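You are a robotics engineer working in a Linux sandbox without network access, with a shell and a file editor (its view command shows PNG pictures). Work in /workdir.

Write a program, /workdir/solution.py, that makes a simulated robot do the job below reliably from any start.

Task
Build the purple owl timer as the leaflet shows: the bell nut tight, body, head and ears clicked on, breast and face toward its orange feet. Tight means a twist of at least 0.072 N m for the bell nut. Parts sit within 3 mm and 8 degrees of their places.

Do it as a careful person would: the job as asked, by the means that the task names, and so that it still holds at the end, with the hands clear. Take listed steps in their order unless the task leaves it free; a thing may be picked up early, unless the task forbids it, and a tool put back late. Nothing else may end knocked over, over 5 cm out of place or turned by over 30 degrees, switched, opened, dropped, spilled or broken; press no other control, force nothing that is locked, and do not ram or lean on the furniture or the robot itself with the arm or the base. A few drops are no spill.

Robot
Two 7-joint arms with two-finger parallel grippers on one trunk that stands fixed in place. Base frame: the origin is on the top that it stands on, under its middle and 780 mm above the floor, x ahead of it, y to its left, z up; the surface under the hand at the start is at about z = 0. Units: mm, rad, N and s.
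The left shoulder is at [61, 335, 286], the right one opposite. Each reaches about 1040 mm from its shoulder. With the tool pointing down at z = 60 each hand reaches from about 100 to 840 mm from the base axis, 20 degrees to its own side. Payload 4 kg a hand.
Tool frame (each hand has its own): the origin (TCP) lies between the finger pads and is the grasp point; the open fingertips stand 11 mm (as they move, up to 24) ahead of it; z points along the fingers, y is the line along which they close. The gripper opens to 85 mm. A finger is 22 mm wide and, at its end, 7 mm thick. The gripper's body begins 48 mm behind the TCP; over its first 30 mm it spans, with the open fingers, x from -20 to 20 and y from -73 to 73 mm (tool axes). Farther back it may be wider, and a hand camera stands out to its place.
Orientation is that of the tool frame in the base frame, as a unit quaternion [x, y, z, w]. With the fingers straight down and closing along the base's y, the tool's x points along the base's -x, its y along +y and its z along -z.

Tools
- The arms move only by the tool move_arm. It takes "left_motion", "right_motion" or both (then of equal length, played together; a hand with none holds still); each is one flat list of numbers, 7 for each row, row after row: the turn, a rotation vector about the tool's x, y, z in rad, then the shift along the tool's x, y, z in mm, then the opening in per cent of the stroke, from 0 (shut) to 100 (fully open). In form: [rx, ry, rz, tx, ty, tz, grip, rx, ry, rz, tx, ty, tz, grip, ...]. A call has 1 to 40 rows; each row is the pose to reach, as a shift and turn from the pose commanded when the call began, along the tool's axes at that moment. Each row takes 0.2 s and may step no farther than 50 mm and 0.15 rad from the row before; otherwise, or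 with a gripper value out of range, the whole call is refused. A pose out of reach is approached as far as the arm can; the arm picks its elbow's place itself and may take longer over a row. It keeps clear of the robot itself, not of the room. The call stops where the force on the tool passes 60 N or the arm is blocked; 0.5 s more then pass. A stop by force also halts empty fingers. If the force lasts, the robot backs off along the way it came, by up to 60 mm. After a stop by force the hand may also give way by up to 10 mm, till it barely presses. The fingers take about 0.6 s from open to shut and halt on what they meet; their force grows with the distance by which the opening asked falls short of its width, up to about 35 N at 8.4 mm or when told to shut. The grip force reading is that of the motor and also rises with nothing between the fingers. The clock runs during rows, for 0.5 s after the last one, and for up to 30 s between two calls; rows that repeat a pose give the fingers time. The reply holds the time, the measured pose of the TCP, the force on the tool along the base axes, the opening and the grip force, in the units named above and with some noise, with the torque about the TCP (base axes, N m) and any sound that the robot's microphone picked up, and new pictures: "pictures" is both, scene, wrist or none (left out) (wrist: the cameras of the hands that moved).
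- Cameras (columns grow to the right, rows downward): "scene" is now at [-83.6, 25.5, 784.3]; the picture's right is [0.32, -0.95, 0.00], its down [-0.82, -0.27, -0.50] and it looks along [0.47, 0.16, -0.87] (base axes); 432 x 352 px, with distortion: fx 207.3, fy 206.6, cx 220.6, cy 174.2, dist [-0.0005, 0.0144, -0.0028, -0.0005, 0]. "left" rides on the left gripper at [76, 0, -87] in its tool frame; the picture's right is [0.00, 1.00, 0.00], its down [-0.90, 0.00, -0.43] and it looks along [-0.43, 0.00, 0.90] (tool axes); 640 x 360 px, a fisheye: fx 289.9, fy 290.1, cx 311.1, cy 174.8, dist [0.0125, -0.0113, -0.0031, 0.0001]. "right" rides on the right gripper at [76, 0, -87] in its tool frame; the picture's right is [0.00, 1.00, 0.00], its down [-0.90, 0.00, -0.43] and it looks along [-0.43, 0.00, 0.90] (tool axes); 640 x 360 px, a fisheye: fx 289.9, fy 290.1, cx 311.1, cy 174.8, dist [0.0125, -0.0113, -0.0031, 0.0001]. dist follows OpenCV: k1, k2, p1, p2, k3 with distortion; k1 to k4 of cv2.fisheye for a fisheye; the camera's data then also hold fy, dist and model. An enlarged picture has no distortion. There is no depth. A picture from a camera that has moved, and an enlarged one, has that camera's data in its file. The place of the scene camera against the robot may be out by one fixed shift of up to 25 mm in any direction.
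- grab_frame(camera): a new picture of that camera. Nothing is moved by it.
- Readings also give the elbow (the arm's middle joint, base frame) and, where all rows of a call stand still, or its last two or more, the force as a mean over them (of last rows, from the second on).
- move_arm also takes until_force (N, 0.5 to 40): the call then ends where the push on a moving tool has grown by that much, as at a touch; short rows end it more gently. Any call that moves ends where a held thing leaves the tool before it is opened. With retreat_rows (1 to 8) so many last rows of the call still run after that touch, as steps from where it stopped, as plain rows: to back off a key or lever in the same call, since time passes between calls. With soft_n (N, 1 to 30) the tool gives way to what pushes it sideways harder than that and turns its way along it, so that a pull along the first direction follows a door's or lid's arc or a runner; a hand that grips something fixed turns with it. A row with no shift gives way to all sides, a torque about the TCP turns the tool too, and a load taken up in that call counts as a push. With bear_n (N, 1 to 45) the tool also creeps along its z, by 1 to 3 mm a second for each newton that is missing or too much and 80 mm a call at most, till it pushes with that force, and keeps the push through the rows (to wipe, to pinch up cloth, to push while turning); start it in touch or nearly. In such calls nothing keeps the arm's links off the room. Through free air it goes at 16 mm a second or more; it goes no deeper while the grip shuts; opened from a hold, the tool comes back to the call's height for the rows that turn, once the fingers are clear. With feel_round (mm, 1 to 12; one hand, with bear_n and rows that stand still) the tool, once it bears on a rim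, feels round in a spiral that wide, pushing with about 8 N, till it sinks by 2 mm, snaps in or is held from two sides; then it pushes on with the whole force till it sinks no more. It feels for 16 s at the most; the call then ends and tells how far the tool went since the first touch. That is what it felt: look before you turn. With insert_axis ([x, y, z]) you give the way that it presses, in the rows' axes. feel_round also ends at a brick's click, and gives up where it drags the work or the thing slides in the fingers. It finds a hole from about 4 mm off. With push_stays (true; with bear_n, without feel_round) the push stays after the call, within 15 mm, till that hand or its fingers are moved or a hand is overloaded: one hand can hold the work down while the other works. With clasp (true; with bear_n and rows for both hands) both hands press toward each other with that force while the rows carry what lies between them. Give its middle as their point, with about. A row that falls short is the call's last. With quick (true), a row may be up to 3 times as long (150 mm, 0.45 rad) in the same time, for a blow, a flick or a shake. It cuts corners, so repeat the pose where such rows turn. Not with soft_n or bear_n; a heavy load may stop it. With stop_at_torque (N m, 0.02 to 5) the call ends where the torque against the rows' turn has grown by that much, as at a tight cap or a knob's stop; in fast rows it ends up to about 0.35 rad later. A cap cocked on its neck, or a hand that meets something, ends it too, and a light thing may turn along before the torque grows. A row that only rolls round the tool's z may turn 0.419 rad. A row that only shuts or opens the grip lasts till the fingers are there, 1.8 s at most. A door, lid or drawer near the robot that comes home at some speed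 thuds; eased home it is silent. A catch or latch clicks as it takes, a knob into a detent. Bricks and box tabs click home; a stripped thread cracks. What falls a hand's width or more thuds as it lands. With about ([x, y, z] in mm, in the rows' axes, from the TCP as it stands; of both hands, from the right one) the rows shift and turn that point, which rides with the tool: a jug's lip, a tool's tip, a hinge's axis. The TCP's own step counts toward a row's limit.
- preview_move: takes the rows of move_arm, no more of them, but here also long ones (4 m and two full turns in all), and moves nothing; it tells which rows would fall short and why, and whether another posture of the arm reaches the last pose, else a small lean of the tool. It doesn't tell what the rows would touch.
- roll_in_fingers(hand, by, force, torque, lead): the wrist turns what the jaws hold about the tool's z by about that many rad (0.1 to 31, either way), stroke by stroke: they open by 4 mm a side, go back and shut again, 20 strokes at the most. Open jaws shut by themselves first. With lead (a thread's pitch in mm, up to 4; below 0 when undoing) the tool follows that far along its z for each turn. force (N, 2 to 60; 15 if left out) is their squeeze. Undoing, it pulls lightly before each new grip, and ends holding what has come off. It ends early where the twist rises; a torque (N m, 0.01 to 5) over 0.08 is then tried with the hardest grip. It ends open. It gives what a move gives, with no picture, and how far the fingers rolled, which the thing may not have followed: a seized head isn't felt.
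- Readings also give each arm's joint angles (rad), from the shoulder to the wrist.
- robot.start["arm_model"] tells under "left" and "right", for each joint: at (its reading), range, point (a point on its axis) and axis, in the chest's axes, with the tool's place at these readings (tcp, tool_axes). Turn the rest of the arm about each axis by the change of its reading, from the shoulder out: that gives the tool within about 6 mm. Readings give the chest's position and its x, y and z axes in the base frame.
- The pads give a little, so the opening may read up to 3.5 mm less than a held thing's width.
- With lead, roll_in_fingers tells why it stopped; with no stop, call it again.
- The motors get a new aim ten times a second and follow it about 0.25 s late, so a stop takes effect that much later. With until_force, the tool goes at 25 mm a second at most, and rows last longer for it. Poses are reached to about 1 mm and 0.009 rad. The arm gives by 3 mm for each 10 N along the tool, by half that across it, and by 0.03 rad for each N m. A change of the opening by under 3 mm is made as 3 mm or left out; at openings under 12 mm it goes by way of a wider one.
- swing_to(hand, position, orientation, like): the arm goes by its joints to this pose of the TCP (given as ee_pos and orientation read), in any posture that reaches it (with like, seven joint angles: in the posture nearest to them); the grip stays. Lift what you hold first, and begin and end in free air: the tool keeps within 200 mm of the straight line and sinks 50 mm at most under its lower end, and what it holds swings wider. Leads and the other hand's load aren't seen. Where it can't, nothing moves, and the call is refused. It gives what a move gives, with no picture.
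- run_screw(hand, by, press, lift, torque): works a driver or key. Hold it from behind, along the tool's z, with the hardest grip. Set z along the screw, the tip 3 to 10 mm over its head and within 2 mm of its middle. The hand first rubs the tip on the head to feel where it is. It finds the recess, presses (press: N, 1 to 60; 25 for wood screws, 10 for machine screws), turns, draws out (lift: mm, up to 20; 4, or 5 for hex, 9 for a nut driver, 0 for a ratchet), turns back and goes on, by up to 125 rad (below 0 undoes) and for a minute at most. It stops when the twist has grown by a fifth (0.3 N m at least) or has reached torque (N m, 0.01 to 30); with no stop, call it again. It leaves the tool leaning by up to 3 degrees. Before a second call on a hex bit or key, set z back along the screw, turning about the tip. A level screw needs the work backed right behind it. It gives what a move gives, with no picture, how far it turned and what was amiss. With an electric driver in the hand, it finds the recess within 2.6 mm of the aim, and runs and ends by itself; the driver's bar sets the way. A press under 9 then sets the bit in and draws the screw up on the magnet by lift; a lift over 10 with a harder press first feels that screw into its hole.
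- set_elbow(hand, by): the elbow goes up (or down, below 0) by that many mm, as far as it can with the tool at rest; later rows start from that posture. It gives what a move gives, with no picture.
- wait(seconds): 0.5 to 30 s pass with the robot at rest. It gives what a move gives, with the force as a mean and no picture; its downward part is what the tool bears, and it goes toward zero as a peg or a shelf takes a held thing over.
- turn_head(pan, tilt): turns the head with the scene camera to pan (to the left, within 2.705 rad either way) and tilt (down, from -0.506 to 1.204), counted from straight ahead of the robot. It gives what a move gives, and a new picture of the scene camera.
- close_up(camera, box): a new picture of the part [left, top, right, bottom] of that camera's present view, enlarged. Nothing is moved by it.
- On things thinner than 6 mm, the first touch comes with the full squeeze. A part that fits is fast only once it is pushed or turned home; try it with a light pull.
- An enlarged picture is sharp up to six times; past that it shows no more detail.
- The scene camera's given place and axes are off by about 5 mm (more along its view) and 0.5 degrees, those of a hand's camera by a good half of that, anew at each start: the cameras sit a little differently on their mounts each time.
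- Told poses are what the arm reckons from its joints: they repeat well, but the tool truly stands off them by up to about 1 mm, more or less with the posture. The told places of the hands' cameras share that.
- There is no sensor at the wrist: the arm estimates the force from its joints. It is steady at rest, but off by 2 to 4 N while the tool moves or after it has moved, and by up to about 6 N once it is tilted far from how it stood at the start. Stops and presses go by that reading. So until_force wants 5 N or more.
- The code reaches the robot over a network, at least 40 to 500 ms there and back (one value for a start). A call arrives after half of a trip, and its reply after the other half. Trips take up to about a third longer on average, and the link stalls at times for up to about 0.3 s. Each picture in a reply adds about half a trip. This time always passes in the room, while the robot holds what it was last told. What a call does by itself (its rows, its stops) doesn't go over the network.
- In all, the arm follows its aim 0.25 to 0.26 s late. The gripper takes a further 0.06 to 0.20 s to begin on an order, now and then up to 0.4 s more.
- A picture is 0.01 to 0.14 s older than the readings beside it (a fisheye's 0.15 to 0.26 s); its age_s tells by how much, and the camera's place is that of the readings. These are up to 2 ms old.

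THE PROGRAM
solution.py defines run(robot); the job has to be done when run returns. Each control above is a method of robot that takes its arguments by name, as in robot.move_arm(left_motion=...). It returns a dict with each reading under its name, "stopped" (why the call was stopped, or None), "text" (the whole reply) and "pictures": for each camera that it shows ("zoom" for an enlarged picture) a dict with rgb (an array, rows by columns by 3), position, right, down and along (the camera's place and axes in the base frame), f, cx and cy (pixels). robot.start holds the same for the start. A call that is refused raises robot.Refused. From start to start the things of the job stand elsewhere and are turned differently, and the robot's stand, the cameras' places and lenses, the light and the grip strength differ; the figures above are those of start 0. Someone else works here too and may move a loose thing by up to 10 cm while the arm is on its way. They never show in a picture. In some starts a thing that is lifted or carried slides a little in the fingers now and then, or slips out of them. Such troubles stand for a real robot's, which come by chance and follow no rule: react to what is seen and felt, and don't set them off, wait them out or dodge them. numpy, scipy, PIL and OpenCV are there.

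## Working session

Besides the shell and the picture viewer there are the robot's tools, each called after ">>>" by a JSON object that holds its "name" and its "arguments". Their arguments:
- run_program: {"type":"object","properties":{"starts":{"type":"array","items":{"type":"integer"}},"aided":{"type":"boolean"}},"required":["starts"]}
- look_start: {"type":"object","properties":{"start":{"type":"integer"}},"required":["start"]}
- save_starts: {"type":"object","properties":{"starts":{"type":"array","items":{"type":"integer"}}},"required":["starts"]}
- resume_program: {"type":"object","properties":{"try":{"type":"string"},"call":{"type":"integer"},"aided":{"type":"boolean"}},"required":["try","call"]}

Start 0 reads:
t: 0.0
left_ee_pos: [480.9, 402.6, 321.3]
left_orientation: [0.0, 1.0, 0.0, 0.0]
left_ft_force: [0.0, 0.0, 0.0]
left_wrist_torque: [0.0, 0.0, 0.0]
left_width: 85.1
left_gripper_force: 0.1
left_joint angles: [0.276, 0.309, 0.625, 1.491, -0.182, 1.4, -2.784]
left_elbow: [188.1, 300.0, 685.9]
right_ee_pos: [373.6, -40.6, 381.8]
right_orientation: [0.001, 1.0, 0.001, 0.0]
right_ft_force: [0.0, 0.0, 0.0]
right_wrist_torque: [0.0, 0.0, 0.0]
right_width: 85.1
right_gripper_force: 0.0
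right_joint angles: [0.763, 0.269, 0.03, 1.302, -0.009, 1.569, 2.407]
right_elbow: [144.9, -257.0, 691.2]
chest position: [-0.0, 0.0, 285.9]
chest axes: [[1.0, -0.0002, 0.0], [0.0002, 1.0, 0.0], [0.0, 0.0, 1.0]]
head pan, tilt: [0.323, 1.052]
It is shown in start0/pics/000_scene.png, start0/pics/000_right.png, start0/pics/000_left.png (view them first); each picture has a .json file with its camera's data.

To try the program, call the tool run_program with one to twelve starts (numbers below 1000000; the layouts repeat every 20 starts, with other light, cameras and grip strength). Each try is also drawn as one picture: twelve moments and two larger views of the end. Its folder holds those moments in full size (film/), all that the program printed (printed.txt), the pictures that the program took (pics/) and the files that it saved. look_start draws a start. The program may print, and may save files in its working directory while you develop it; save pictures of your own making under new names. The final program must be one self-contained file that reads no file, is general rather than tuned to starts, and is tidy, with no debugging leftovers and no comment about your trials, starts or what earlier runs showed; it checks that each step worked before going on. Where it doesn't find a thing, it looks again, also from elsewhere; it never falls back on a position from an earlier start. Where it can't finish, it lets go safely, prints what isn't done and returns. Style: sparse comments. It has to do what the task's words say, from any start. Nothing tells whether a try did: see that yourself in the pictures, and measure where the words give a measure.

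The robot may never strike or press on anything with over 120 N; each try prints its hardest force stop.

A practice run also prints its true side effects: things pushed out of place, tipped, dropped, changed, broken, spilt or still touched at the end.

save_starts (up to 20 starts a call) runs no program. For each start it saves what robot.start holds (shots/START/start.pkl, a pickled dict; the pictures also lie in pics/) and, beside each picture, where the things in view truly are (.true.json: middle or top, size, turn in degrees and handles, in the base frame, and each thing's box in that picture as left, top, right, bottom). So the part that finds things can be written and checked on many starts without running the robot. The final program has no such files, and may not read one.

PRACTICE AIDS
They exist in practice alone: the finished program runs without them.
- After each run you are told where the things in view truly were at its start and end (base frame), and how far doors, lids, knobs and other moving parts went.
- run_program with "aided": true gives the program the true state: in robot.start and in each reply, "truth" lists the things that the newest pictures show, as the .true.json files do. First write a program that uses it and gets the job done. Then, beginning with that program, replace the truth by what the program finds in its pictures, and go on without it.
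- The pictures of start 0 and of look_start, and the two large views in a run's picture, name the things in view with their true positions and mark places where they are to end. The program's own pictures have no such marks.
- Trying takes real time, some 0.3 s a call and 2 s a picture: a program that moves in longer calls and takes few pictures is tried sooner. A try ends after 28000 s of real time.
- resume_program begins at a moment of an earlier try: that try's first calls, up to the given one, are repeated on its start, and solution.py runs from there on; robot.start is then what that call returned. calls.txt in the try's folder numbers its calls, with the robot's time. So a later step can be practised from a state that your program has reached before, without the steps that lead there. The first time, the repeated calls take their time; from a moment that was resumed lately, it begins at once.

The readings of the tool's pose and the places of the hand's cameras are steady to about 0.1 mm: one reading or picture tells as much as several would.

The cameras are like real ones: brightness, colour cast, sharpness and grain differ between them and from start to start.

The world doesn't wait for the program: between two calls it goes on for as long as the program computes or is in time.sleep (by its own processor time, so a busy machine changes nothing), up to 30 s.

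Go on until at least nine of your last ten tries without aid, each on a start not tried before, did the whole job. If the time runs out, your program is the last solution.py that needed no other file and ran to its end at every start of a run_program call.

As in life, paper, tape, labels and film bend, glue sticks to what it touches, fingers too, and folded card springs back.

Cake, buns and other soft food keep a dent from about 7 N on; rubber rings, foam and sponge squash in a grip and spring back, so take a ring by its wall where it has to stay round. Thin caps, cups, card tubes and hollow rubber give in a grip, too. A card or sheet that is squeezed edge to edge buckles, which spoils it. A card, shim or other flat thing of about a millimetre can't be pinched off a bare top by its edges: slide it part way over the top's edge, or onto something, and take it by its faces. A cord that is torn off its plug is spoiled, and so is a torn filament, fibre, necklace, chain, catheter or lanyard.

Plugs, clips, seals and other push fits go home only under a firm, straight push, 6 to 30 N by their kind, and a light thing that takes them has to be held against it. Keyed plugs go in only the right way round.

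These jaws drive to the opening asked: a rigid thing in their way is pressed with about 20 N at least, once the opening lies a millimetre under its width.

```bash
cd /workdir; ls -laR . | head -50; cat start0/pics/*.json; nproc; free -g; python3 -c "import numpy, scipy, cv2, PIL; print(numpy.__version__, scipy.__version__, cv2.__version__, PIL.__version__)"
```

```text
.:
total 16
drwxr-xr-x  4 agent agent 4096 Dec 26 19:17 .
drwxr-xr-x 22 root  root  4096 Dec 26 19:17 ..
drwxr-xr-x  2 agent agent 4096 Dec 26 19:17 pics
drwxr-xr-x  3 agent agent 4096 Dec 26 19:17 start0

./pics:
total 8
drwxr-xr-x 2 agent agent 4096 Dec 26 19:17 .
drwxr-xr-x 4 agent agent 4096 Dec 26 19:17 ..

./start0:
total 12
drwxr-xr-x 3 agent agent 4096 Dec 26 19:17 .
drwxr-xr-x 4 agent agent 4096 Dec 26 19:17 ..
drwxr-xr-x 2 agent agent 4096 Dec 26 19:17 pics

./start0/pics:
total 884
drwxr-xr-x 2 agent agent   4096 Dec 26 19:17 .
drwxr-xr-x 3 agent agent   4096 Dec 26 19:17 ..
-rw-r--r-- 1 agent agent    269 Jan  1  1970 000_left.json
-rw-r--r-- 1 agent agent 314223 Jan  1  1970 000_left.png
-rw-r--r-- 1 agent agent    268 Jan  1  1970 000_right.json
-rw-r--r-- 1 agent agent 337208 Jan  1  1970 000_right.png
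-rw-r--r-- 1 agent agent    272 Jan  1  1970 000_scene.json
-rw-r--r-- 1 agent agent 226227 Jan  1  1970 000_scene.png
{"position": [404.3, 402.3, 406.9], "right": [0.0001, 1.0, 0.0004], "down": [0.9028, -0.0002, 0.4302], "along": [0.4302, 0.0003, -0.9028], "f": 289.9, "cx": 311.1, "cy": 174.8, "fy": 290.1, "dist": [0.0125, -0.0113, -0.0031, 0.0001], "model": "fisheye", "age_s": 0.242}{"position": [297.1, -40.5, 469.2], "right": [0.001, 1.0, 0.0021], "down": [0.9031, -0.0018, 0.4294], "along": [0.4294, 0.0014, -0.9031], "f": 289.9, "cx": 311.1, "cy": 174.8, "fy": 290.1, "dist": [0.0125, -0.0113, -0.0031, 0.0001], "model": "fisheye", "age_s": 0.219}{"position": [-83.6, 25.5, 784.3], "right": [0.3165, -0.9486, 0.0], "down": [-0.8237, -0.2749, -0.496], "along": [0.4705, 0.157, -0.8683], "f": 207.3, "cx": 220.6, "cy": 174.2, "fy": 206.6, "dist": [-0.0005, 0.0144, -0.0028, -0.0005, 0], "model": "radial", "age_s": 0.093}2
               total        used        free      shared  buff/cache   available
Mem:               3           0           3           0           0           3
Swap:              0           0           0
2.3.5 1.16.1 4.12.0 12.3.0
```

View /workdir/start0/pics/000_scene.png

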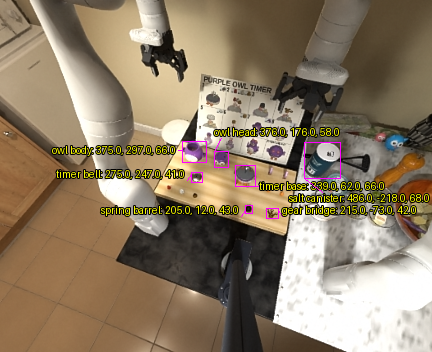

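View /workdir/start0/pics/000_right.png

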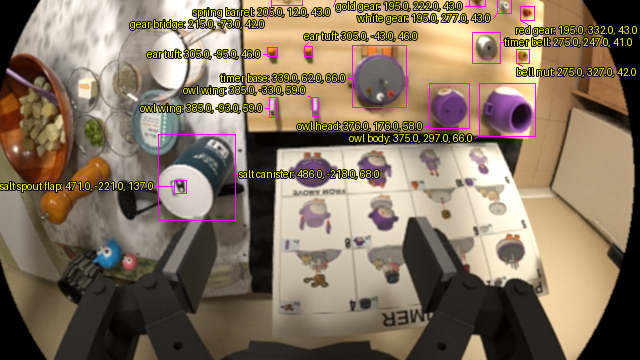

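View /workdir/start0/pics/000_left.png

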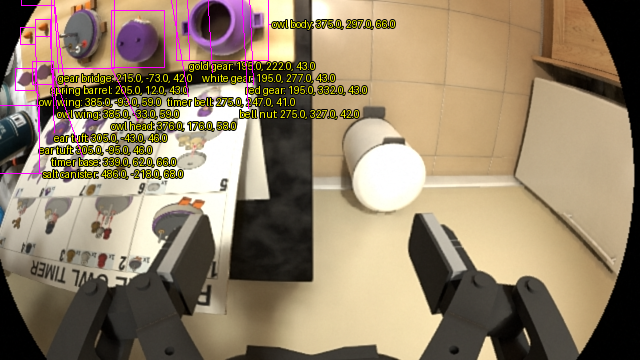

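>>> {"name": "save_starts", "arguments": {"starts": [0,1,2,3,4,5,6,7,8,9,10,11,12,13,14,15,16,17,18,19]}}

```text
shots/0: start.pkl, pics/000_scene.true.json, pics/000_right.true.json, pics/000_left.true.json
shots/1: start.pkl, pics/000_scene.true.json, pics/000_right.true.json, pics/000_left.true.json
shots/2: start.pkl, pics/000_scene.true.json, pics/000_right.true.json, pics/000_left.true.json
shots/3: start.pkl, pics/000_scene.true.json, pics/000_right.true.json, pics/000_left.true.json
shots/4: start.pkl, pics/000_scene.true.json, pics/000_right.true.json, pics/000_left.true.json
shots/5: start.pkl, pics/000_scene.true.json, pics/000_right.true.json, pics/000_left.true.json
shots/6: start.pkl, pics/000_scene.true.json, pics/000_right.true.json, pics/000_left.true.json
shots/7: start.pkl, pics/000_scene.true.json, pics/000_right.true.json, pics/000_left.true.json
shots/8: start.pkl, pics/000_scene.true.json, pics/000_right.true.json, pics/000_left.true.json
shots/9: start.pkl, pics/000_scene.true.json, pics/000_right.true.json, pics/000_left.true.json
shots/10: start.pkl, pics/000_scene.true.json, pics/000_right.true.json, pics/000_left.true.json
shots/11: start.pkl, pics/000_scene.true.json, pics/000_right.true.json, pics/000_left.true.json
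shots/12: start.pkl, pics/000_scene.true.json, pics/000_right.true.json, pics/000_left.true.json
shots/13: start.pkl, pics/000_scene.true.json, pics/000_right.true.json, pics/000_left.true.json
shots/14: start.pkl, pics/000_scene.true.json, pics/000_right.true.json, pics/000_left.true.json
shots/15: start.pkl, pics/000_scene.true.json, pics/000_right.true.json, pics/000_left.true.json
shots/16: start.pkl, pics/000_scene.true.json, pics/000_right.true.json, pics/000_left.true.json
shots/17: start.pkl, pics/000_scene.true.json, pics/000_right.true.json, pics/000_left.true.json
shots/18: start.pkl, pics/000_scene.true.json, pics/000_right.true.json, pics/000_left.true.json
shots/19: start.pkl, pics/000_scene.true.json, pics/000_right.true.json, pics/000_left.true.json
```

>>> {"name": "look_start", "arguments": {"start": 1}}

```text
t: 0.0
left_ee_pos: [423.7, 604.1, 304.7]
left_orientation: [0.0, 1.0, 0.0, 0.0]
left_ft_force: [0.0, 0.0, 0.0]
left_wrist_torque: [0.0, 0.0, 0.0]
left_width: 85.0
left_gripper_force: 0.1
left_joint angles: [-0.461, 0.361, 0.278, 1.429, -0.098, 1.365, -2.402]
left_elbow: [192.0, 402.0, 678.9]
right_ee_pos: [373.3, 46.5, 279.5]
right_orientation: [0.0, 1.0, 0.001, 0.0]
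right_ft_force: [0.0, 0.0, 0.0]
right_wrist_torque: [0.0, 0.0, 0.0]
right_width: 85.0
right_gripper_force: 0.0
right_joint angles: [0.88, 0.454, 0.01, 1.358, -0.005, 1.328, 2.272]
right_elbow: [181.0, -190.9, 663.9]
chest position: [0.0, -0.0, 285.6]
chest axes: [[1.0, -0.0002, 0.0], [0.0002, 1.0, 0.0], [0.0, 0.0, 1.0]]
head pan, tilt: [0.48, 1.066]
pictures: runs/002_start1/pics/000_scene.png, runs/002_start1/pics/000_right.png, runs/002_start1/pics/000_left.png
```

```bash
cd /workdir; cat shots/0/pics/000_right.true.json; echo; python3 -c "
import pickle
s=pickle.load(open('shots/0/start.pkl','rb'))
for k,v in s.items():
    if k=='pictures':
        for c,p in v.items(): print(c,{a:(b if a!='rgb' else b.shape) for a,b in p.items()})
    else: print(k,':',v)
"
```

```text
{"time_s": 0.0, "things": [{"name": "gold gear", "centre": [195.0, 222.0, 43.0], "size": [19.0, 18.0, 13.0], "yaw": -90.0, "tilt": 0, "foot_top_z": [36.0, 49.0], "box": [469, -9, 485, 6]}, {"name": "white gear", "centre": [195.0, 277.0, 43.0], "size": [17.0, 16.0, 13.0], "yaw": -90.0, "tilt": 0, "foot_top_z": [36.0, 49.0], "box": [497, -1, 511, 13]}, {"name": "red gear", "centre": [195.0, 332.0, 43.0], "size": [15.0, 14.0, 13.0], "yaw": -90.0, "tilt": 0, "foot_top_z": [36.0, 49.0], "box": [520, 6, 534, 20]}, {"name": "spring barrel", "centre": [205.0, 12.0, 43.0], "size": [25.0, 24.0, 13.0], "yaw": -90.0, "tilt": 0, "foot_top_z": [36.0, 49.0], "box": [337, -24, 356, -6]}, {"name": "gear bridge", "centre": [215.0, -73.0, 42.0], "size": [44.0, 37.0, 12.0], "yaw": -90.0, "tilt": 0, "foot_top_z": [36.0, 48.0], "box": [271, -23, 302, 5]}, {"name": "timer bell", "centre": [275.0, 247.0, 41.0], "size": [43.0, 43.0, 10.0], "yaw": -90.0, "tilt": 0, "foot_top_z": [36.0, 46.0], "box": [472, 32, 500, 63]}, {"name":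 "owl wing", "centre": [385.0, -93.0, 59.0], "size": [6.0, 26.0, 46.0], "yaw": -90.0, "tilt": 0, "foot_top_z": [36.0, 82.0], "box": [269, 97, 277, 117]}, {"name": "owl wing", "centre": [385.0, -33.0, 59.0], "size": [6.0, 26.0, 46.0], "yaw": -90.0, "tilt": 0, "foot_top_z": [36.0, 82.0], "box": [312, 97, 318, 116]}, {"name": "bell nut", "centre": [275.0, 327.0, 42.0], "size": [18.0, 18.0, 11.0], "yaw": -90.0, "tilt": 0, "foot_top_z": [36.0, 47.0], "box": [516, 49, 529, 63]}, {"name": "owl body", "centre": [375.0, 297.0, 66.0], "size": [102.0, 79.0, 60.0], "yaw": -90.0, "tilt": 0, "foot_top_z": [36.0, 96.0], "box": [479, 83, 535, 136]}, {"name": "owl head", "centre": [376.0, 176.0, 58.0], "size": [56.0, 64.0, 44.0], "yaw": -90.0, "tilt": 0, "foot_top_z": [36.0, 80.0], "box": [429, 83, 469, 128]}, {"name": "ear tuft", "centre": [305.0, -43.0, 46.0], "size": [14.0, 13.0, 20.0], "yaw": -90.0, "tilt": 0, "foot_top_z": [36.0, 56.0], "box": [304, 46, 312, 56]}, {"name": "ear tuft", "centre": [305.0, -95.0, 46.0], "size": [14.0, 13.0, 20.0], "yaw": -90.0, "tilt": 0, "foot_top_z": [36.0, 56.0], "box": [267, 47, 277, 56]}, {"name": "salt spout flap", "centre": [471.0, -221.0, 137.0], "handles": [[464.0, -221.0, 138.0]], "moves": "turns", "axis": [-0.05, 1.0, 0.0], "pivot": [484.0, -220.0, 136.0], "now": -0.0, "shut_open": [0.0, 55.0], "box": [174, 180, 186, 193]}, {"name": "timer base", "centre": [339.0, 62.0, 66.0], "size": [76.0, 88.0, 60.0], "yaw": -90.0, "tilt": 0, "foot_top_z": [36.0, 96.0], "box": [352, 45, 406, 107]}, {"name": "salt canister", "centre": [486.0, -218.0, 68.0], "size": [85.0, 85.0, 136.0], "yaw": -43.0, "tilt": 0, "foot_top_z": [0.0, 136.0], "box": [158, 134, 235, 220]}]}
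stopped : None
text : t: 0.0
left_ee_pos: [480.9, 402.6, 321.3]
left_orientation: [0.0, 1.0, 0.0, 0.0]
left_ft_force: [0.0, 0.0, 0.0]
left_wrist_torque: [0.0, 0.0, 0.0]
left_width: 85.1
left_gripper_force: 0.1
left_joint angles: [0.276, 0.309, 0.625, 1.491, -0.182, 1.4, -2.784]
left_elbow: [188.1, 300.0, 685.9]
right_ee_pos: [373.6, -40.6, 381.8]
right_orientation: [0.001, 1.0, 0.001, 0.0]
right_ft_force: [0.0, 0.0, 0.0]
right_wrist_torque: [0.0, 0.0, 0.0]
right_width: 85.1
right_gripper_force: 0.0
right_joint angles: [0.763, 0.269, 0.03, 1.302, -0.009, 1.569, 2.407]
right_elbow: [144.9, -257.0, 691.2]
chest position: [-0.0, 0.0, 285.9]
chest axes: [[1.0, -0.0002, 0.0], [0.0002, 1.0, 0.0], [0.0, 0.0, 1.0]]
head pan, tilt: [0.323, 1.052]
t : 0.0
left_ee_pos : [480.9, 402.6, 321.3]
left_orientation : [0.0, 1.0, 0.0, 0.0]
left_ft_force : [0.0, 0.0, 0.0]
left_wrist_torque : [0.0, 0.0, 0.0]
left_width : 85.1
left_gripper_force : 0.1
left_joint angles : [0.276, 0.309, 0.625, 1.491, -0.182, 1.4, -2.784]
left_elbow : [188.1, 300.0, 685.9]
right_ee_pos : [373.6, -40.6, 381.8]
right_orientation : [0.001, 1.0, 0.001, 0.0]
right_ft_force : [0.0, 0.0, 0.0]
right_wrist_torque : [0.0, 0.0, 0.0]
right_width : 85.1
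right_gripper_force : 0.0
right_joint angles : [0.763, 0.269, 0.03, 1.302, -0.009, 1.569, 2.407]
right_elbow : [144.9, -257.0, 691.2]
chest position : [-0.0, 0.0, 285.9]
chest axes : [[1.0, -0.0002, 0.0], [0.0002, 1.0, 0.0], [0.0, 0.0, 1.0]]
head pan, tilt : [0.323, 1.052]
scene {'position': array([-83.6,  25.5, 784.3]), 'right': array([ 0.3165, -0.9486,  0.    ]), 'down': array([-0.8237, -0.2749, -0.496 ]), 'along': array([ 0.4705,  0.157 , -0.8683]), 'f': 207.3, 'cx': 220.6, 'cy': 174.2, 'fy': 206.6, 'dist': array([-0.0005,  0.0144, -0.0028, -0.0005,  0.    ]), 'model': 'radial', 'age_s': 0.093, 'rgb': (352, 432, 3)}
right {'position': array([297.1, -40.5, 469.2]), 'right': array([0.001 , 1.    , 0.0021]), 'down': array([ 0.9031, -0.0018,  0.4294]), 'along': array([ 0.4294,  0.0014, -0.9031]), 'f': 289.9, 'cx': 311.1, 'cy': 174.8, 'fy': 290.1, 'dist': array([ 0.0125, -0.0113, -0.0031,  0.0001]), 'model': 'fisheye', 'age_s': 0.219, 'rgb': (360, 640, 3)}
left {'position': array([404.3, 402.3, 406.9]), 'right': array([1.e-04, 1.e+00, 4.e-04]), 'down': array([ 9.028e-01, -2.000e-04,  4.302e-01]), 'along': array([ 4.302e-01,  3.000e-04, -9.028e-01]), 'f': 289.9, 'cx': 311.1, 'cy': 174.8, 'fy': 290.1, 'dist': array([ 0.0125, -0.0113, -0.0031,  0.0001]), 'model': 'fisheye', 'age_s': 0.242, 'rgb': (360, 640, 3)}
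arm_model : {'left': {'at': [0.27594, 0.30892, 0.62518, 1.49121, -0.18151, 1.3994, -2.7838], 'range': [[-3.05433, 3.05433], [-2.19911, 2.19911], [-3.05433, 3.05433], [0.03491, 2.53073], [-3.05433, 3.05433], [-2.04204, 2.04204], [-3.05433, 3.05433]], 'point': [[60.0, 330.0, -128.3], [61.5, 335.2, 0.0], [124.8, 323.9, 200.5], [188.3, 300.5, 399.7], [382.7, 366.4, 363.2], [480.6, 402.8, 345.1], [480.7, 402.7, 177.7]], 'axis': [[0.0, 0.0, -1.0], [0.2725, 0.9621, 0.0], [0.2926, -0.0829, 0.9527], [-0.3154, 0.9321, 0.178], [0.9231, 0.3449, -0.17], [-0.3499, 0.9368, 0.0001], [0.0005, 0.0003, -1.0]], 'slides': [False, False, False, False, False, False, False], 'tcp': [480.8, 402.7, 35.6], 'tool_axes': [[-1.0, 0.0003, -0.0005], [0.0003, 1.0, 0.0003], [0.0005, 0.0003, -1.0]]}, 'right': {'at': [0.76236, 0.2693, 0.02985, 1.30219, -0.0096, 1.5694, 2.40716], 'range': [[-3.05433, 3.05433], [-2.19911, 2.19911], [-3.05433, 3.05433], [0.03491, 2.53073], [-3.05433, 3.05433], [-2.04204, 2.04204], [-3.05433, 3.05433]], 'point': [[60.0, -330.0, -128.3], [63.7, -333.9, 0.0], [108.6, -299.9, 202.8], [144.8, -256.5, 405.6], [295.3, -112.2, 405.4], [373.9, -41.1, 405.4], [373.7, -40.7, 237.9]], 'axis': [[0.0, 0.0, 1.0], [-0.6906, 0.7232, 0.0], [-0.1924, -0.1837, -0.964], [-0.6695, 0.7428, -0.0079], [-0.7428, -0.6695, 0.0004], [-0.6695, 0.7428, 0.0017], [0.0004, -0.0019, 1.0]], 'slides': [False, False, False, False, False, False, False], 'tcp': [373.7, -40.4, 95.9], 'tool_axes': [[-1.0, 0.0009, 0.0004], [0.0009, 1.0, 0.0019], [-0.0004, 0.0019, -1.0]]}}
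```

View /workdir/runs/002_start1/pics/000_scene.png

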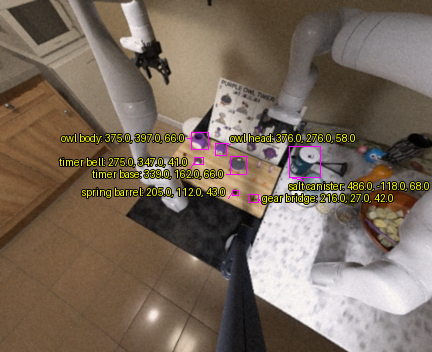

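View /workdir/runs/002_start1/pics/000_right.png

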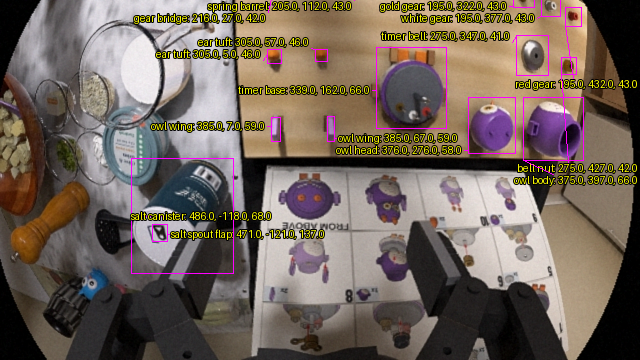

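```bash
cd /workdir; cat > tab.py <<'E'
import json,pickle,glob
for s in range(20):
    d={}
    for c in ['scene','left','right']:
        for t in json.load(open(f'shots/{s}/pics/000_{c}.true.json'))['things']:
            key=(t['name'],tuple(t['centre']))
            d[key]=t
    st=pickle.load(open(f'shots/{s}/start.pkl','rb'))
    print('---',s,st['left_ee_pos'],st['right_ee_pos'],st['head pan, tilt'],st['chest position'])
    print('  '+'; '.join(f"{k[0]} {[int(x) for x in k[1]]} {t.get('yaw')}" for k,t in sorted(d.items())))
E
python3 tab.py
python3 -c "
from PIL import Image
W=Image.new('RGB',(432*5,352*4))
for s in range(20): W.paste(Image.open(f'shots/{s}/pics/000_scene.png'),(432*(s%5),352*(s//5)))
W.save('pics/all_scene.png')
W=Image.new('RGB',(640*3,360*7))
for s in range(20): W.paste(Image.open(f'shots/{s}/pics/000_right.png'),(640*(s%3),360*(s//3)))
W.save('pics/all_right.png')
"
```

```text
--- 0 [480.9, 402.6, 321.3] [373.6, -40.6, 381.8] [0.323, 1.052] [-0.0, 0.0, 285.9]
  bell nut [275, 327, 42] -90.0; ear tuft [305, -95, 46] -90.0; ear tuft [305, -43, 46] -90.0; gear bridge [215, -73, 42] -90.0; gold gear [195, 222, 43] -90.0; owl body [375, 297, 66] -90.0; owl head [376, 176, 58] -90.0; owl wing [385, -93, 59] -90.0; owl wing [385, -33, 59] -90.0; red gear [195, 332, 43] -90.0; salt canister [486, -218, 68] -43.0; salt spout flap [471, -221, 137] None; spring barrel [205, 12, 43] -90.0; timer base [339, 62, 66] -90.0; timer bell [275, 247, 41] -90.0; white gear [195, 277, 43] -90.0
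--- 1 [423.7, 604.1, 304.7] [373.3, 46.5, 279.5] [0.48, 1.066] [0.0, -0.0, 285.6]
  bell nut [275, 427, 42] -90.0; ear tuft [305, 5, 46] -90.0; ear tuft [305, 57, 46] -90.0; gear bridge [216, 27, 42] -90.0; gold gear [195, 322, 43] -90.0; owl body [375, 397, 66] -90.0; owl head [376, 276, 58] -90.0; owl wing [385, 7, 59] -90.0; owl wing [385, 67, 59] -90.0; red gear [195, 432, 43] -90.0; salt canister [486, -118, 68] -43.0; salt spout flap [471, -121, 137] None; spring barrel [205, 112, 43] -90.0; timer base [339, 162, 66] -90.0; timer bell [275, 347, 41] -90.0; white gear [195, 377, 43] -90.0
--- 2 [374.2, 266.4, 333.4] [364.1, -91.9, 354.9] [0.251, 1.068] [0.1, -0.0, 286.0]
  bell nut [275, 327, 42] -90.0; ear tuft [305, -95, 46] -90.0; ear tuft [305, -43, 46] -90.0; gear bridge [216, -73, 42] -90.0; gold gear [195, 222, 43] -90.0; owl body [375, 297, 66] -90.0; owl head [376, 176, 58] -90.0; owl leaflet [568, 147, 133] -85.0; owl wing [385, -93, 59] -90.0; owl wing [385, -33, 59] -90.0; red gear [195, 332, 43] -90.0; salt canister [486, -218, 68] -43.0; salt spout flap [471, -220, 137] None; spring barrel [205, 12, 43] -90.0; timer bell [275, 247, 41] -90.0; white gear [195, 277, 43] -90.0
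--- 3 [460.0, 290.0, 359.4] [369.6, -71.3, 345.9] [0.349, 0.878] [-0.1, 0.1, 285.8]
  bell nut [325, 327, 42] -90.0; ear tuft [355, -95, 46] -90.0; ear tuft [355, -43, 46] -90.0; gear bridge [265, -74, 42] -90.0; gold gear [245, 222, 43] -90.0; measuring jug [346, -234, 53] -65.0; owl body [425, 297, 66] -90.0; owl head [426, 176, 58] -90.0; owl wing [435, -93, 59] -90.0; owl wing [435, -33, 59] -90.0; red gear [245, 332, 43] -90.0; salt spout flap [521, -221, 137] None; spring barrel [255, 12, 43] -90.0; timer base [389, 62, 66] -90.0; timer bell [325, 247, 41] -90.0; white gear [245, 277, 43] -90.0
--- 4 [371.3, 272.9, 328.2] [362.6, -101.4, 365.4] [0.169, 1.033] [0.2, -0.0, 285.7]
  bell nut [325, 327, 42] -90.0; ear tuft [355, -95, 46] -90.0; ear tuft [355, -43, 46] -90.0; gear bridge [266, -73, 42] -90.0; gold gear [245, 222, 43] -90.0; maple block [345, 122, 23] -90.0; measuring jug [346, -234, 53] -65.0; owl body [425, 297, 66] -90.0; owl head [426, 176, 58] -90.0; owl wing [435, -93, 59] -90.0; owl wing [435, -33, 59] -90.0; red gear [245, 332, 43] -90.0; salt spout flap [521, -220, 137] None; spring barrel [255, 12, 43] -90.0; timer bell [325, 247, 41] -90.0; white gear [245, 277, 43] -90.0
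--- 5 [379.6, 259.5, 364.2] [364.4, -93.8, 342.4] [0.175, 1.023] [-0.1, -0.1, 285.6]
  bell nut [325, 327, 42] -90.0; ear tuft [355, -95, 46] -90.0; ear tuft [355, -43, 46] -90.0; gear bridge [266, -73, 42] -90.0; gold gear [245, 222, 43] -90.0; measuring jug [346, -234, 53] -65.0; owl body [425, 297, 66] -90.0; owl head [426, 176, 58] -90.0; owl wing [435, -93, 59] -90.0; owl wing [435, -33, 59] -90.0; red gear [245, 332, 43] -90.0; salt spout flap [521, -220, 137] None; spring barrel [255, 12, 43] -90.0; timer base [389, 62, 66] -90.0; timer bell [325, 247, 41] -90.0; white gear [245, 277, 43] -90.0
--- 6 [441.9, 316.6, 339.5] [373.0, -50.6, 290.8] [0.211, 1.072] [-0.1, 0.1, 285.9]
  bell nut [275, 327, 42] -90.0; ear tuft [305, -95, 46] -90.0; ear tuft [305, -43, 46] -90.0; gear bridge [216, -73, 42] -90.0; gold gear [195, 222, 43] -90.0; owl body [375, 297, 66] -90.0; owl head [376, 176, 58] -90.0; owl wing [385, -93, 59] -90.0; owl wing [385, -33, 59] -90.0; red gear [195, 332, 43] -90.0; salt canister [486, -218, 68] -43.0; salt spout flap [471, -220, 137] None; spring barrel [205, 12, 43] -90.0; timer base [339, 62, 66] -90.0; timer bell [275, 247, 41] -90.0; white gear [195, 277, 43] -90.0
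--- 7 [475.1, 362.9, 289.6] [368.8, -73.5, 379.9] [0.239, 1.201] [0.0, -0.0, 285.8]
  bell nut [275, 327, 42] -90.0; ear tuft [305, -95, 46] -90.0; ear tuft [305, -43, 46] -90.0; gear bridge [215, -73, 42] -90.0; gold gear [195, 222, 43] -90.0; owl body [375, 297, 66] -90.0; owl head [376, 176, 58] -90.0; owl leaflet [563, 143, 133] -94.0; owl wing [385, -93, 59] -90.0; owl wing [385, -33, 59] -90.0; red gear [195, 332, 43] -90.0; salt spout flap [471, -221, 137] None; spring barrel [205, 12, 43] -90.0; timer base [339, 62, 66] -90.0; timer bell [275, 247, 41] -90.0; white gear [195, 277, 43] -90.0
--- 8 [464.7, 421.0, 348.6] [455.6, -62.3, 372.3] [0.264, 1.016] [0.0, 0.1, 285.9]
  bell nut [325, 377, 42] -90.0; ear tuft [355, -45, 46] -90.0; ear tuft [355, 7, 46] -90.0; gear bridge [266, -24, 42] -90.0; gold gear [245, 272, 43] -90.0; owl body [425, 347, 66] -90.0; owl head [426, 226, 58] -90.0; owl leaflet [610, 216, 133] -88.0; owl wing [435, -43, 59] -90.0; owl wing [435, 17, 59] -90.0; red gear [245, 382, 43] -90.0; salt canister [536, -168, 68] -43.0; salt spout flap [521, -171, 137] None; spring barrel [255, 62, 43] -90.0; timer bell [325, 297, 41] -90.0; white gear [245, 327, 43] -90.0
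--- 9 [345.8, 303.3, 377.1] [373.1, -46.4, 350.3] [0.188, 1.108] [0.1, -0.1, 285.7]
  bell nut [275, 327, 42] -90.0; ear tuft [305, -95, 46] -90.0; ear tuft [305, -43, 46] -90.0; gear bridge [216, -73, 42] -90.0; gold gear [195, 222, 43] -90.0; owl body [375, 297, 66] -90.0; owl head [376, 176, 58] -90.0; owl wing [385, -93, 59] -90.0; owl wing [385, -33, 59] -90.0; red gear [195, 332, 43] -90.0; salt canister [486, -218, 68] -43.0; salt spout flap [471, -220, 137] None; spring barrel [205, 12, 43] -90.0; timer base [339, 62, 66] -90.0; timer bell [275, 247, 41] -90.0; white gear [195, 277, 43] -90.0
--- 10 [395.6, 234.4, 316.6] [455.4, -68.3, 368.6] [0.162, 1.068] [0.1, -0.1, 285.7]
  bell nut [275, 327, 42] -90.0; ear tuft [305, -95, 46] -90.0; ear tuft [305, -43, 46] -90.0; gear bridge [215, -73, 42] -90.0; gold gear [195, 222, 43] -90.0; owl body [375, 297, 66] -90.0; owl head [376, 176, 58] -90.0; owl leaflet [558, 169, 133] -89.0; owl wing [385, -93, 59] -90.0; owl wing [385, -33, 59] -90.0; red gear [195, 332, 43] -90.0; salt spout flap [471, -221, 137] None; spring barrel [205, 12, 43] -90.0; timer base [339, 62, 66] -90.0; timer bell [275, 247, 41] -90.0; white gear [195, 277, 43] -90.0
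--- 11 [452.9, 300.5, 290.5] [372.5, -51.4, 385.8] [0.251, 1.025] [-0.1, -0.1, 285.8]
  bell nut [275, 327, 42] -90.0; ear tuft [305, -95, 46] -90.0; ear tuft [305, -43, 46] -90.0; gear bridge [215, -73, 42] -90.0; gold gear [195, 222, 43] -90.0; owl body [375, 297, 66] -90.0; owl head [376, 176, 58] -90.0; owl leaflet [563, 111, 133] -92.0; owl wing [385, -93, 59] -90.0; owl wing [385, -33, 59] -90.0; red gear [195, 332, 43] -90.0; salt spout flap [471, -221, 137] None; spring barrel [205, 12, 43] -90.0; timer base [339, 62, 66] -90.0; timer bell [275, 247, 41] -90.0; white gear [195, 277, 43] -90.0
--- 12 [321.3, 328.9, 386.4] [457.3, -48.1, 371.6] [0.246, 1.018] [-0.1, 0.1, 285.6]
  bell nut [325, 377, 42] -90.0; ear tuft [355, -45, 46] -90.0; ear tuft [355, 7, 46] -90.0; gear bridge [266, -24, 42] -90.0; gold gear [245, 272, 43] -90.0; owl body [425, 347, 66] -90.0; owl head [426, 226, 58] -90.0; owl wing [435, -43, 59] -90.0; owl wing [435, 17, 59] -90.0; red gear [245, 382, 43] -90.0; salt canister [536, -168, 68] -43.0; salt spout flap [521, -171, 137] None; spring barrel [255, 62, 43] -90.0; timer base [389, 112, 66] -90.0; timer bell [325, 297, 41] -90.0; white gear [245, 327, 43] -90.0
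--- 13 [394.3, 236.8, 309.8] [455.9, -62.6, 287.6] [0.129, 1.08] [0.2, -0.1, 285.7]
  bell nut [275, 327, 42] -90.0; ear tuft [305, -95, 46] -90.0; ear tuft [305, -43, 46] -90.0; gear bridge [215, -73, 42] -90.0; gold gear [195, 222, 43] -90.0; owl body [375, 297, 66] -90.0; owl head [376, 176, 58] -90.0; owl leaflet [546, 167, 133] -91.0; owl wing [385, -93, 59] -90.0; owl wing [385, -33, 59] -90.0; red gear [195, 332, 43] -90.0; salt canister [486, -218, 68] -43.0; salt spout flap [471, -221, 137] None; spring barrel [205, 12, 43] -90.0; timer bell [275, 247, 41] -90.0; white gear [195, 277, 43] -90.0
--- 14 [398.4, 484.4, 372.1] [375.1, 32.0, 364.4] [0.321, 1.002] [0.0, -0.1, 285.7]
  bell nut [325, 427, 42] -90.0; ear tuft [355, 5, 46] -90.0; ear tuft [355, 57, 46] -90.0; gear bridge [266, 26, 42] -90.0; gold gear [245, 322, 43] -90.0; measuring jug [346, -134, 53] -65.0; owl body [425, 397, 66] -90.0; owl head [426, 276, 58] -90.0; owl wing [435, 7, 59] -90.0; owl wing [435, 67, 59] -90.0; red gear [245, 432, 43] -90.0; salt spout flap [521, -121, 137] None; spring barrel [255, 112, 43] -90.0; timer base [389, 162, 66] -90.0; timer bell [325, 347, 41] -90.0; white gear [245, 377, 43] -90.0
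--- 15 [460.4, 358.3, 292.1] [371.9, -57.5, 312.0] [0.522, 1.007] [0.2, -0.1, 285.9]
  bell nut [275, 327, 42] -90.0; ear tuft [305, -95, 46] -90.0; ear tuft [305, -43, 46] -90.0; gear bridge [216, -73, 42] -90.0; gold gear [195, 222, 43] -90.0; owl body [375, 297, 66] -90.0; owl head [376, 176, 58] -90.0; owl wing [385, -93, 59] -90.0; owl wing [385, -33, 59] -90.0; red gear [195, 332, 43] -90.0; salt canister [486, -218, 68] -43.0; salt spout flap [471, -220, 137] None; spring barrel [205, 12, 43] -90.0; timer base [339, 62, 66] -90.0; timer bell [275, 247, 41] -90.0; white gear [195, 277, 43] -90.0
--- 16 [411.6, 354.4, 286.1] [367.9, -78.9, 353.6] [0.347, 1.1] [0.1, 0.0, 285.9]
  bell nut [275, 327, 42] -90.0; ear tuft [305, -95, 46] -90.0; ear tuft [305, -43, 46] -90.0; gear bridge [215, -73, 42] -90.0; gold gear [195, 222, 43] -90.0; owl body [375, 297, 66] -90.0; owl head [376, 176, 58] -90.0; owl wing [385, -93, 59] -90.0; owl wing [385, -33, 59] -90.0; red gear [195, 332, 43] -90.0; salt canister [486, -218, 68] -43.0; salt spout flap [471, -221, 137] None; spring barrel [205, 12, 43] -90.0; timer base [339, 62, 66] -90.0; timer bell [275, 247, 41] -90.0; white gear [195, 277, 43] -90.0
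--- 17 [372.8, 269.5, 361.3] [374.1, -41.8, 334.7] [0.33, 1.201] [-0.0, -0.2, 285.6]
  bell nut [275, 327, 42] -90.0; ear tuft [305, -95, 46] -90.0; ear tuft [305, -43, 46] -90.0; gear bridge [215, -73, 42] -90.0; gold gear [195, 222, 43] -90.0; owl body [375, 297, 66] -90.0; owl head [376, 176, 58] -90.0; owl leaflet [558, 80, 133] -91.0; owl wing [385, -93, 59] -90.0; owl wing [385, -33, 59] -90.0; red gear [195, 332, 43] -90.0; salt spout flap [471, -221, 137] None; spring barrel [205, 12, 43] -90.0; timer base [339, 62, 66] -90.0; timer bell [275, 247, 41] -90.0; white gear [195, 277, 43] -90.0
--- 18 [428.2, 335.6, 357.4] [456.2, -59.3, 372.3] [0.267, 1.201] [0.0, 0.0, 285.6]
  bell nut [275, 327, 42] -90.0; ear tuft [305, -95, 46] -90.0; ear tuft [305, -43, 46] -90.0; gear bridge [215, -73, 42] -90.0; gold gear [195, 222, 43] -90.0; owl body [375, 297, 66] -90.0; owl head [376, 176, 58] -90.0; owl leaflet [568, 107, 133] -86.0; owl wing [385, -93, 59] -90.0; owl wing [385, -33, 59] -90.0; red gear [195, 332, 43] -90.0; salt canister [486, -218, 68] -43.0; salt spout flap [471, -221, 137] None; spring barrel [205, 12, 43] -90.0; timer bell [275, 247, 41] -90.0; white gear [195, 277, 43] -90.0
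--- 19 [439.3, 447.5, 312.9] [373.4, -38.6, 307.8] [0.291, 1.061] [0.2, 0.1, 285.9]
  bell nut [275, 377, 42] -90.0; ear tuft [305, -45, 46] -90.0; ear tuft [305, 7, 46] -90.0; gear bridge [216, -23, 42] -90.0; gold gear [195, 272, 43] -90.0; owl body [375, 347, 66] -90.0; owl head [376, 226, 58] -90.0; owl wing [385, -43, 59] -90.0; owl wing [385, 17, 59] -90.0; red gear [195, 382, 43] -90.0; salt canister [486, -168, 68] -43.0; salt spout flap [471, -171, 137] None; spring barrel [205, 62, 43] -90.0; timer base [339, 112, 66] -90.0; timer bell [275, 297, 41] -90.0; white gear [195, 327, 43] -90.0
```

View /workdir/pics/all_scene.png

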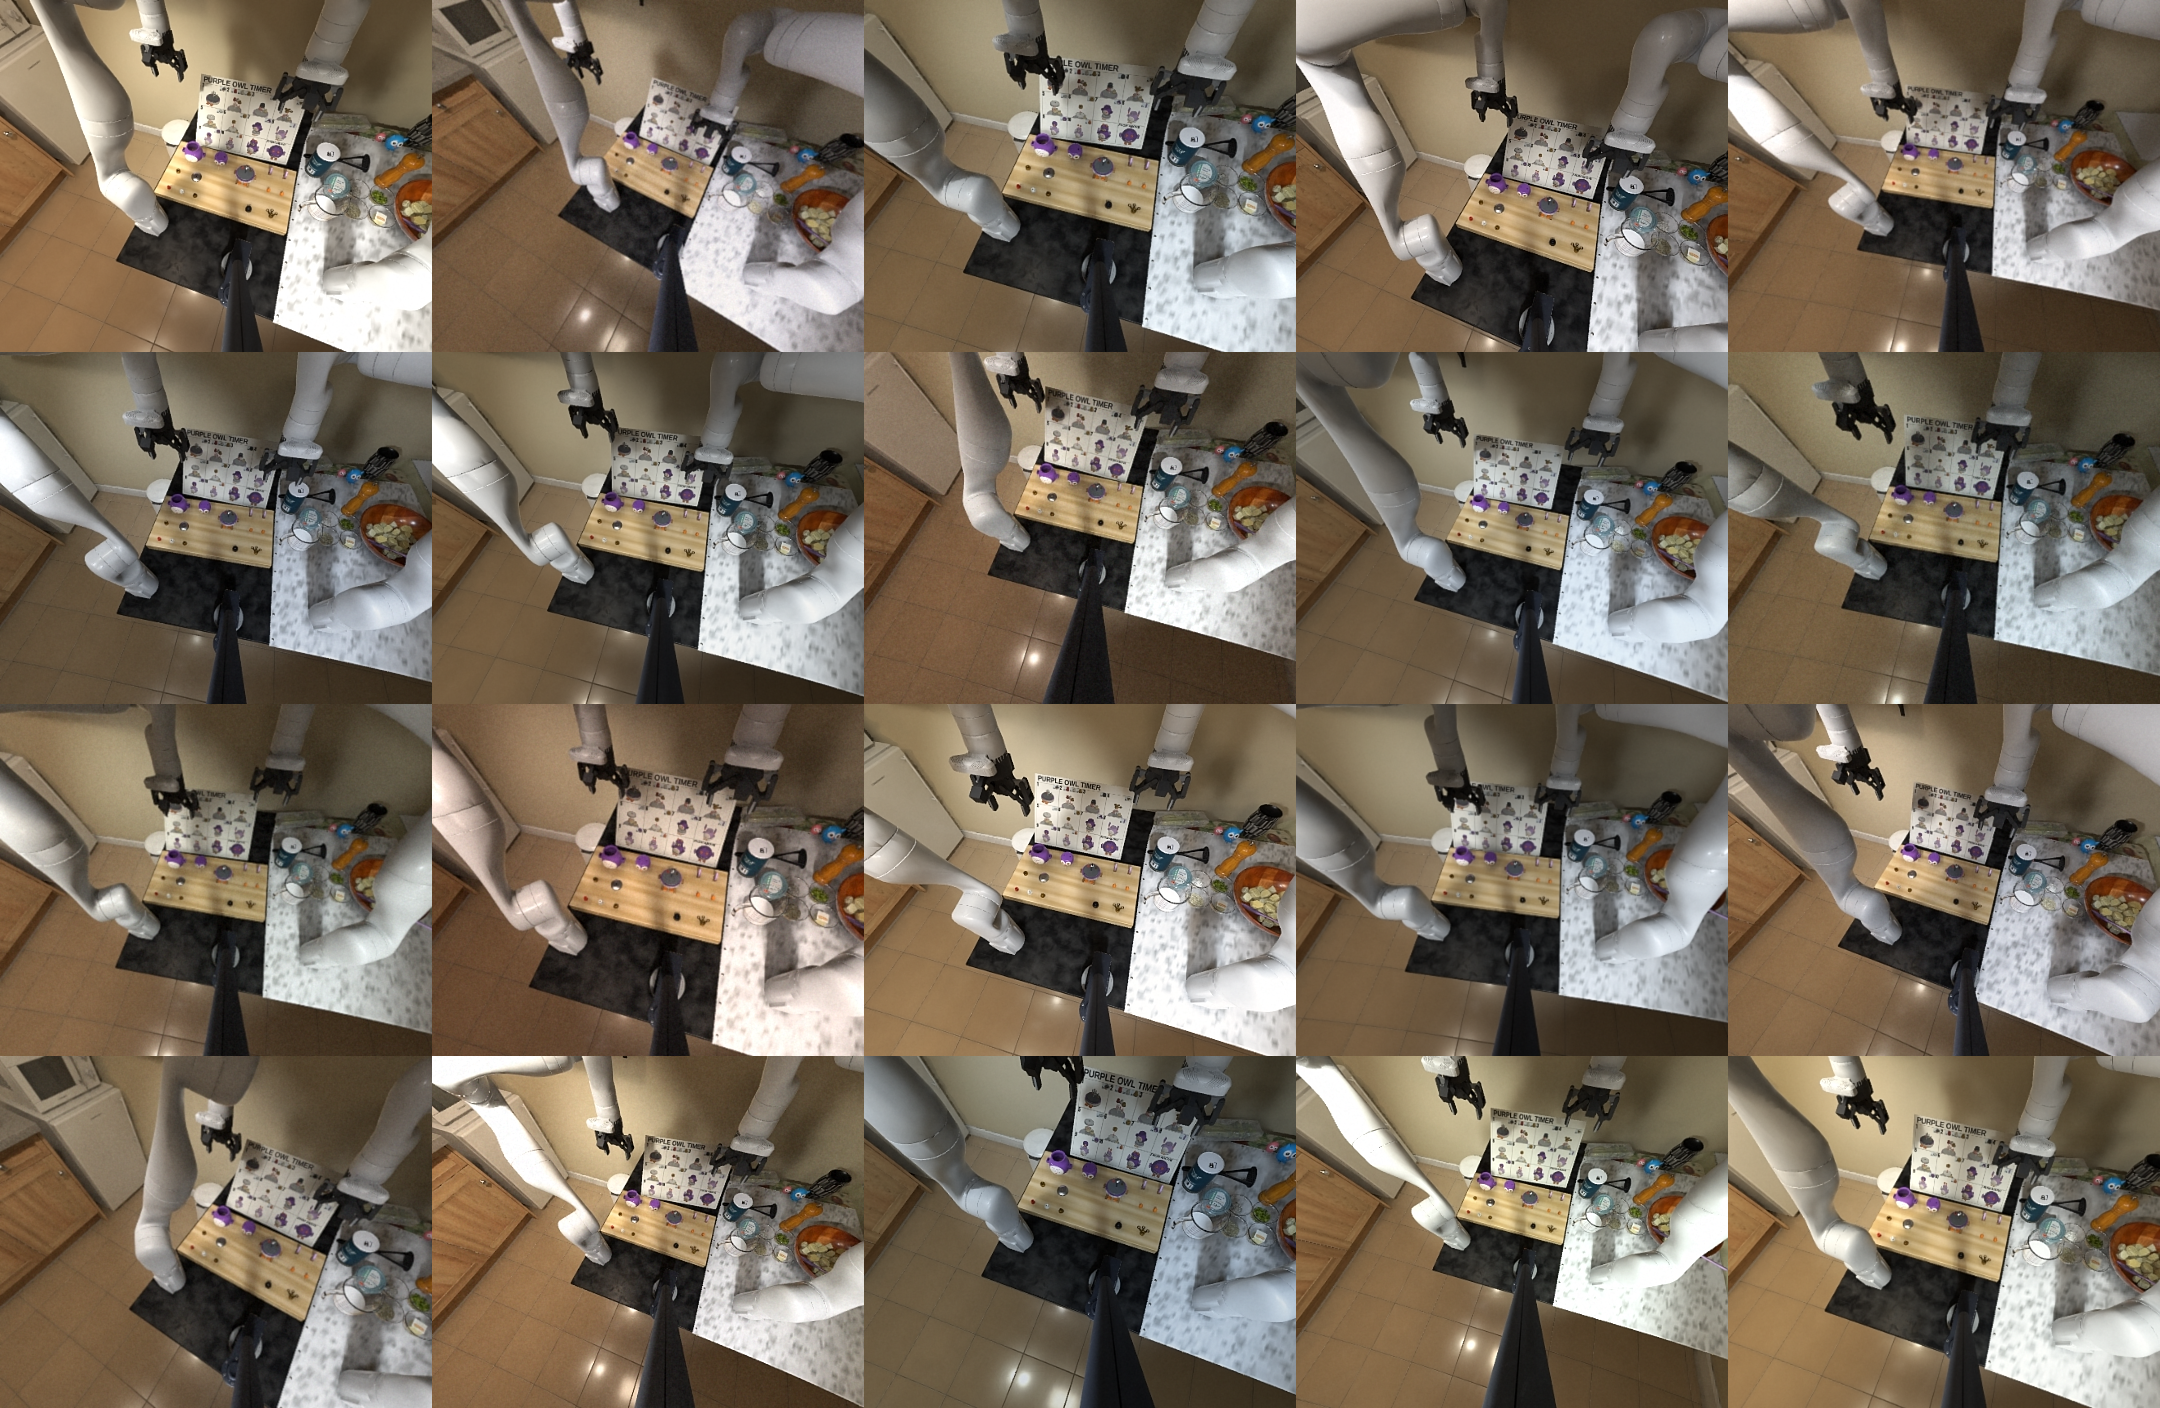

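```bash
mkdir -p /workdir/dev; cd /workdir; cat > dev/lib0.py <<'E'
import pickle
import numpy as np
import cv2
from scipy.spatial.transform import Rotation as Rot

DOWN = np.diag([-1.0, 1.0, -1.0])
CAM = np.array([76.0, 0.0, -87.0])


def rz(a):
    return Rot.from_rotvec([0, 0, a]).as_matrix()


def ry(a):
    return Rot.from_rotvec([0, a, 0]).as_matrix()


def rx(a):
    return Rot.from_rotvec([a, 0, 0]).as_matrix()


class Arm:
    def __init__(self, robot, side):
        self.robot, self.side = robot, side
        self.last = robot.start
        self.p = self.pos.copy()
        self.R = self.rot.copy()
        self.grip = min(100.0, self.width / 0.85)

    pos = property(lambda s: np.array(s.last[s.side + "_ee_pos"], float))
    rot = property(lambda s: Rot.from_quat(s.last[s.side + "_orientation"]).as_matrix())
    width = property(lambda s: s.last[s.side + "_width"])
    force = property(lambda s: np.array(s.last[s.side + "_ft_force"], float))

    def go(self, p=None, R=None, grip=None, step=40.0, hold=0, **kw):
        p = self.p if p is None else np.asarray(p, float)
        R = self.R if R is None else R
        grip = self.grip if grip is None else grip
        d = self.R.T @ (p - self.p)
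        w = Rot.from_matrix(self.R.T @ R).as_rotvec()
        n = int(max(1, np.ceil(np.linalg.norm(d) / step), np.ceil(np.linalg.norm(w) / 0.13)))
        rows = [[*(w * k / n), *(d * k / n), grip] for k in range(1, n + 1)]
        rows += [rows[-1]] * hold
        kw.setdefault("pictures", "none")
        self.last = self.robot.move_arm(**{self.side + "_motion": [float(x) for r in rows for x in r]}, **kw)
        self.p, self.R, self.grip = p.copy(), R.copy(), grip
        if self.last["stopped"]:
            print("stopped", self.last["stopped"])
            self.p, self.R = self.pos, self.rot
        return self.last


def save(name, pic):
    cv2.imwrite(name + ".png", pic["rgb"][:, :, ::-1])
    pickle.dump(pic, open(name + ".pkl", "wb"))
E
cat dev/lib0.py > solution.py; cat >> solution.py <<'E'

def run(robot):
    L, R = Arm(robot, "left"), Arm(robot, "right")
    L.go([400, 520, 330])
    r = R.go([400, 130, 300], DOWN @ ry(0.35), pictures="wrist")
    print(r["text"])
    save("leaf", r["pictures"]["right"])
    k = 0
    for top in (20, 130):
        for left in (130, 250, 370):
            z = robot.close_up(camera="right", box=[left, top, left + 150, top + 130])
            if k == 0:
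                print(z["text"], {a: b for a, b in z["pictures"]["zoom"].items() if a != "rgb"}, z["pictures"]["zoom"]["rgb"].shape)
            k += 1
    r = R.go([400, 130, 300], DOWN @ ry(-0.35), pictures="wrist")
    print(r["text"])
    z = robot.close_up(camera="scene", box=[190, 65, 300, 165])
    print(z["text"], {a: b for a, b in z["pictures"]["zoom"].items() if a != "rgb"}, z["pictures"]["zoom"]["rgb"].shape)
E
```

```text
(no output)
```

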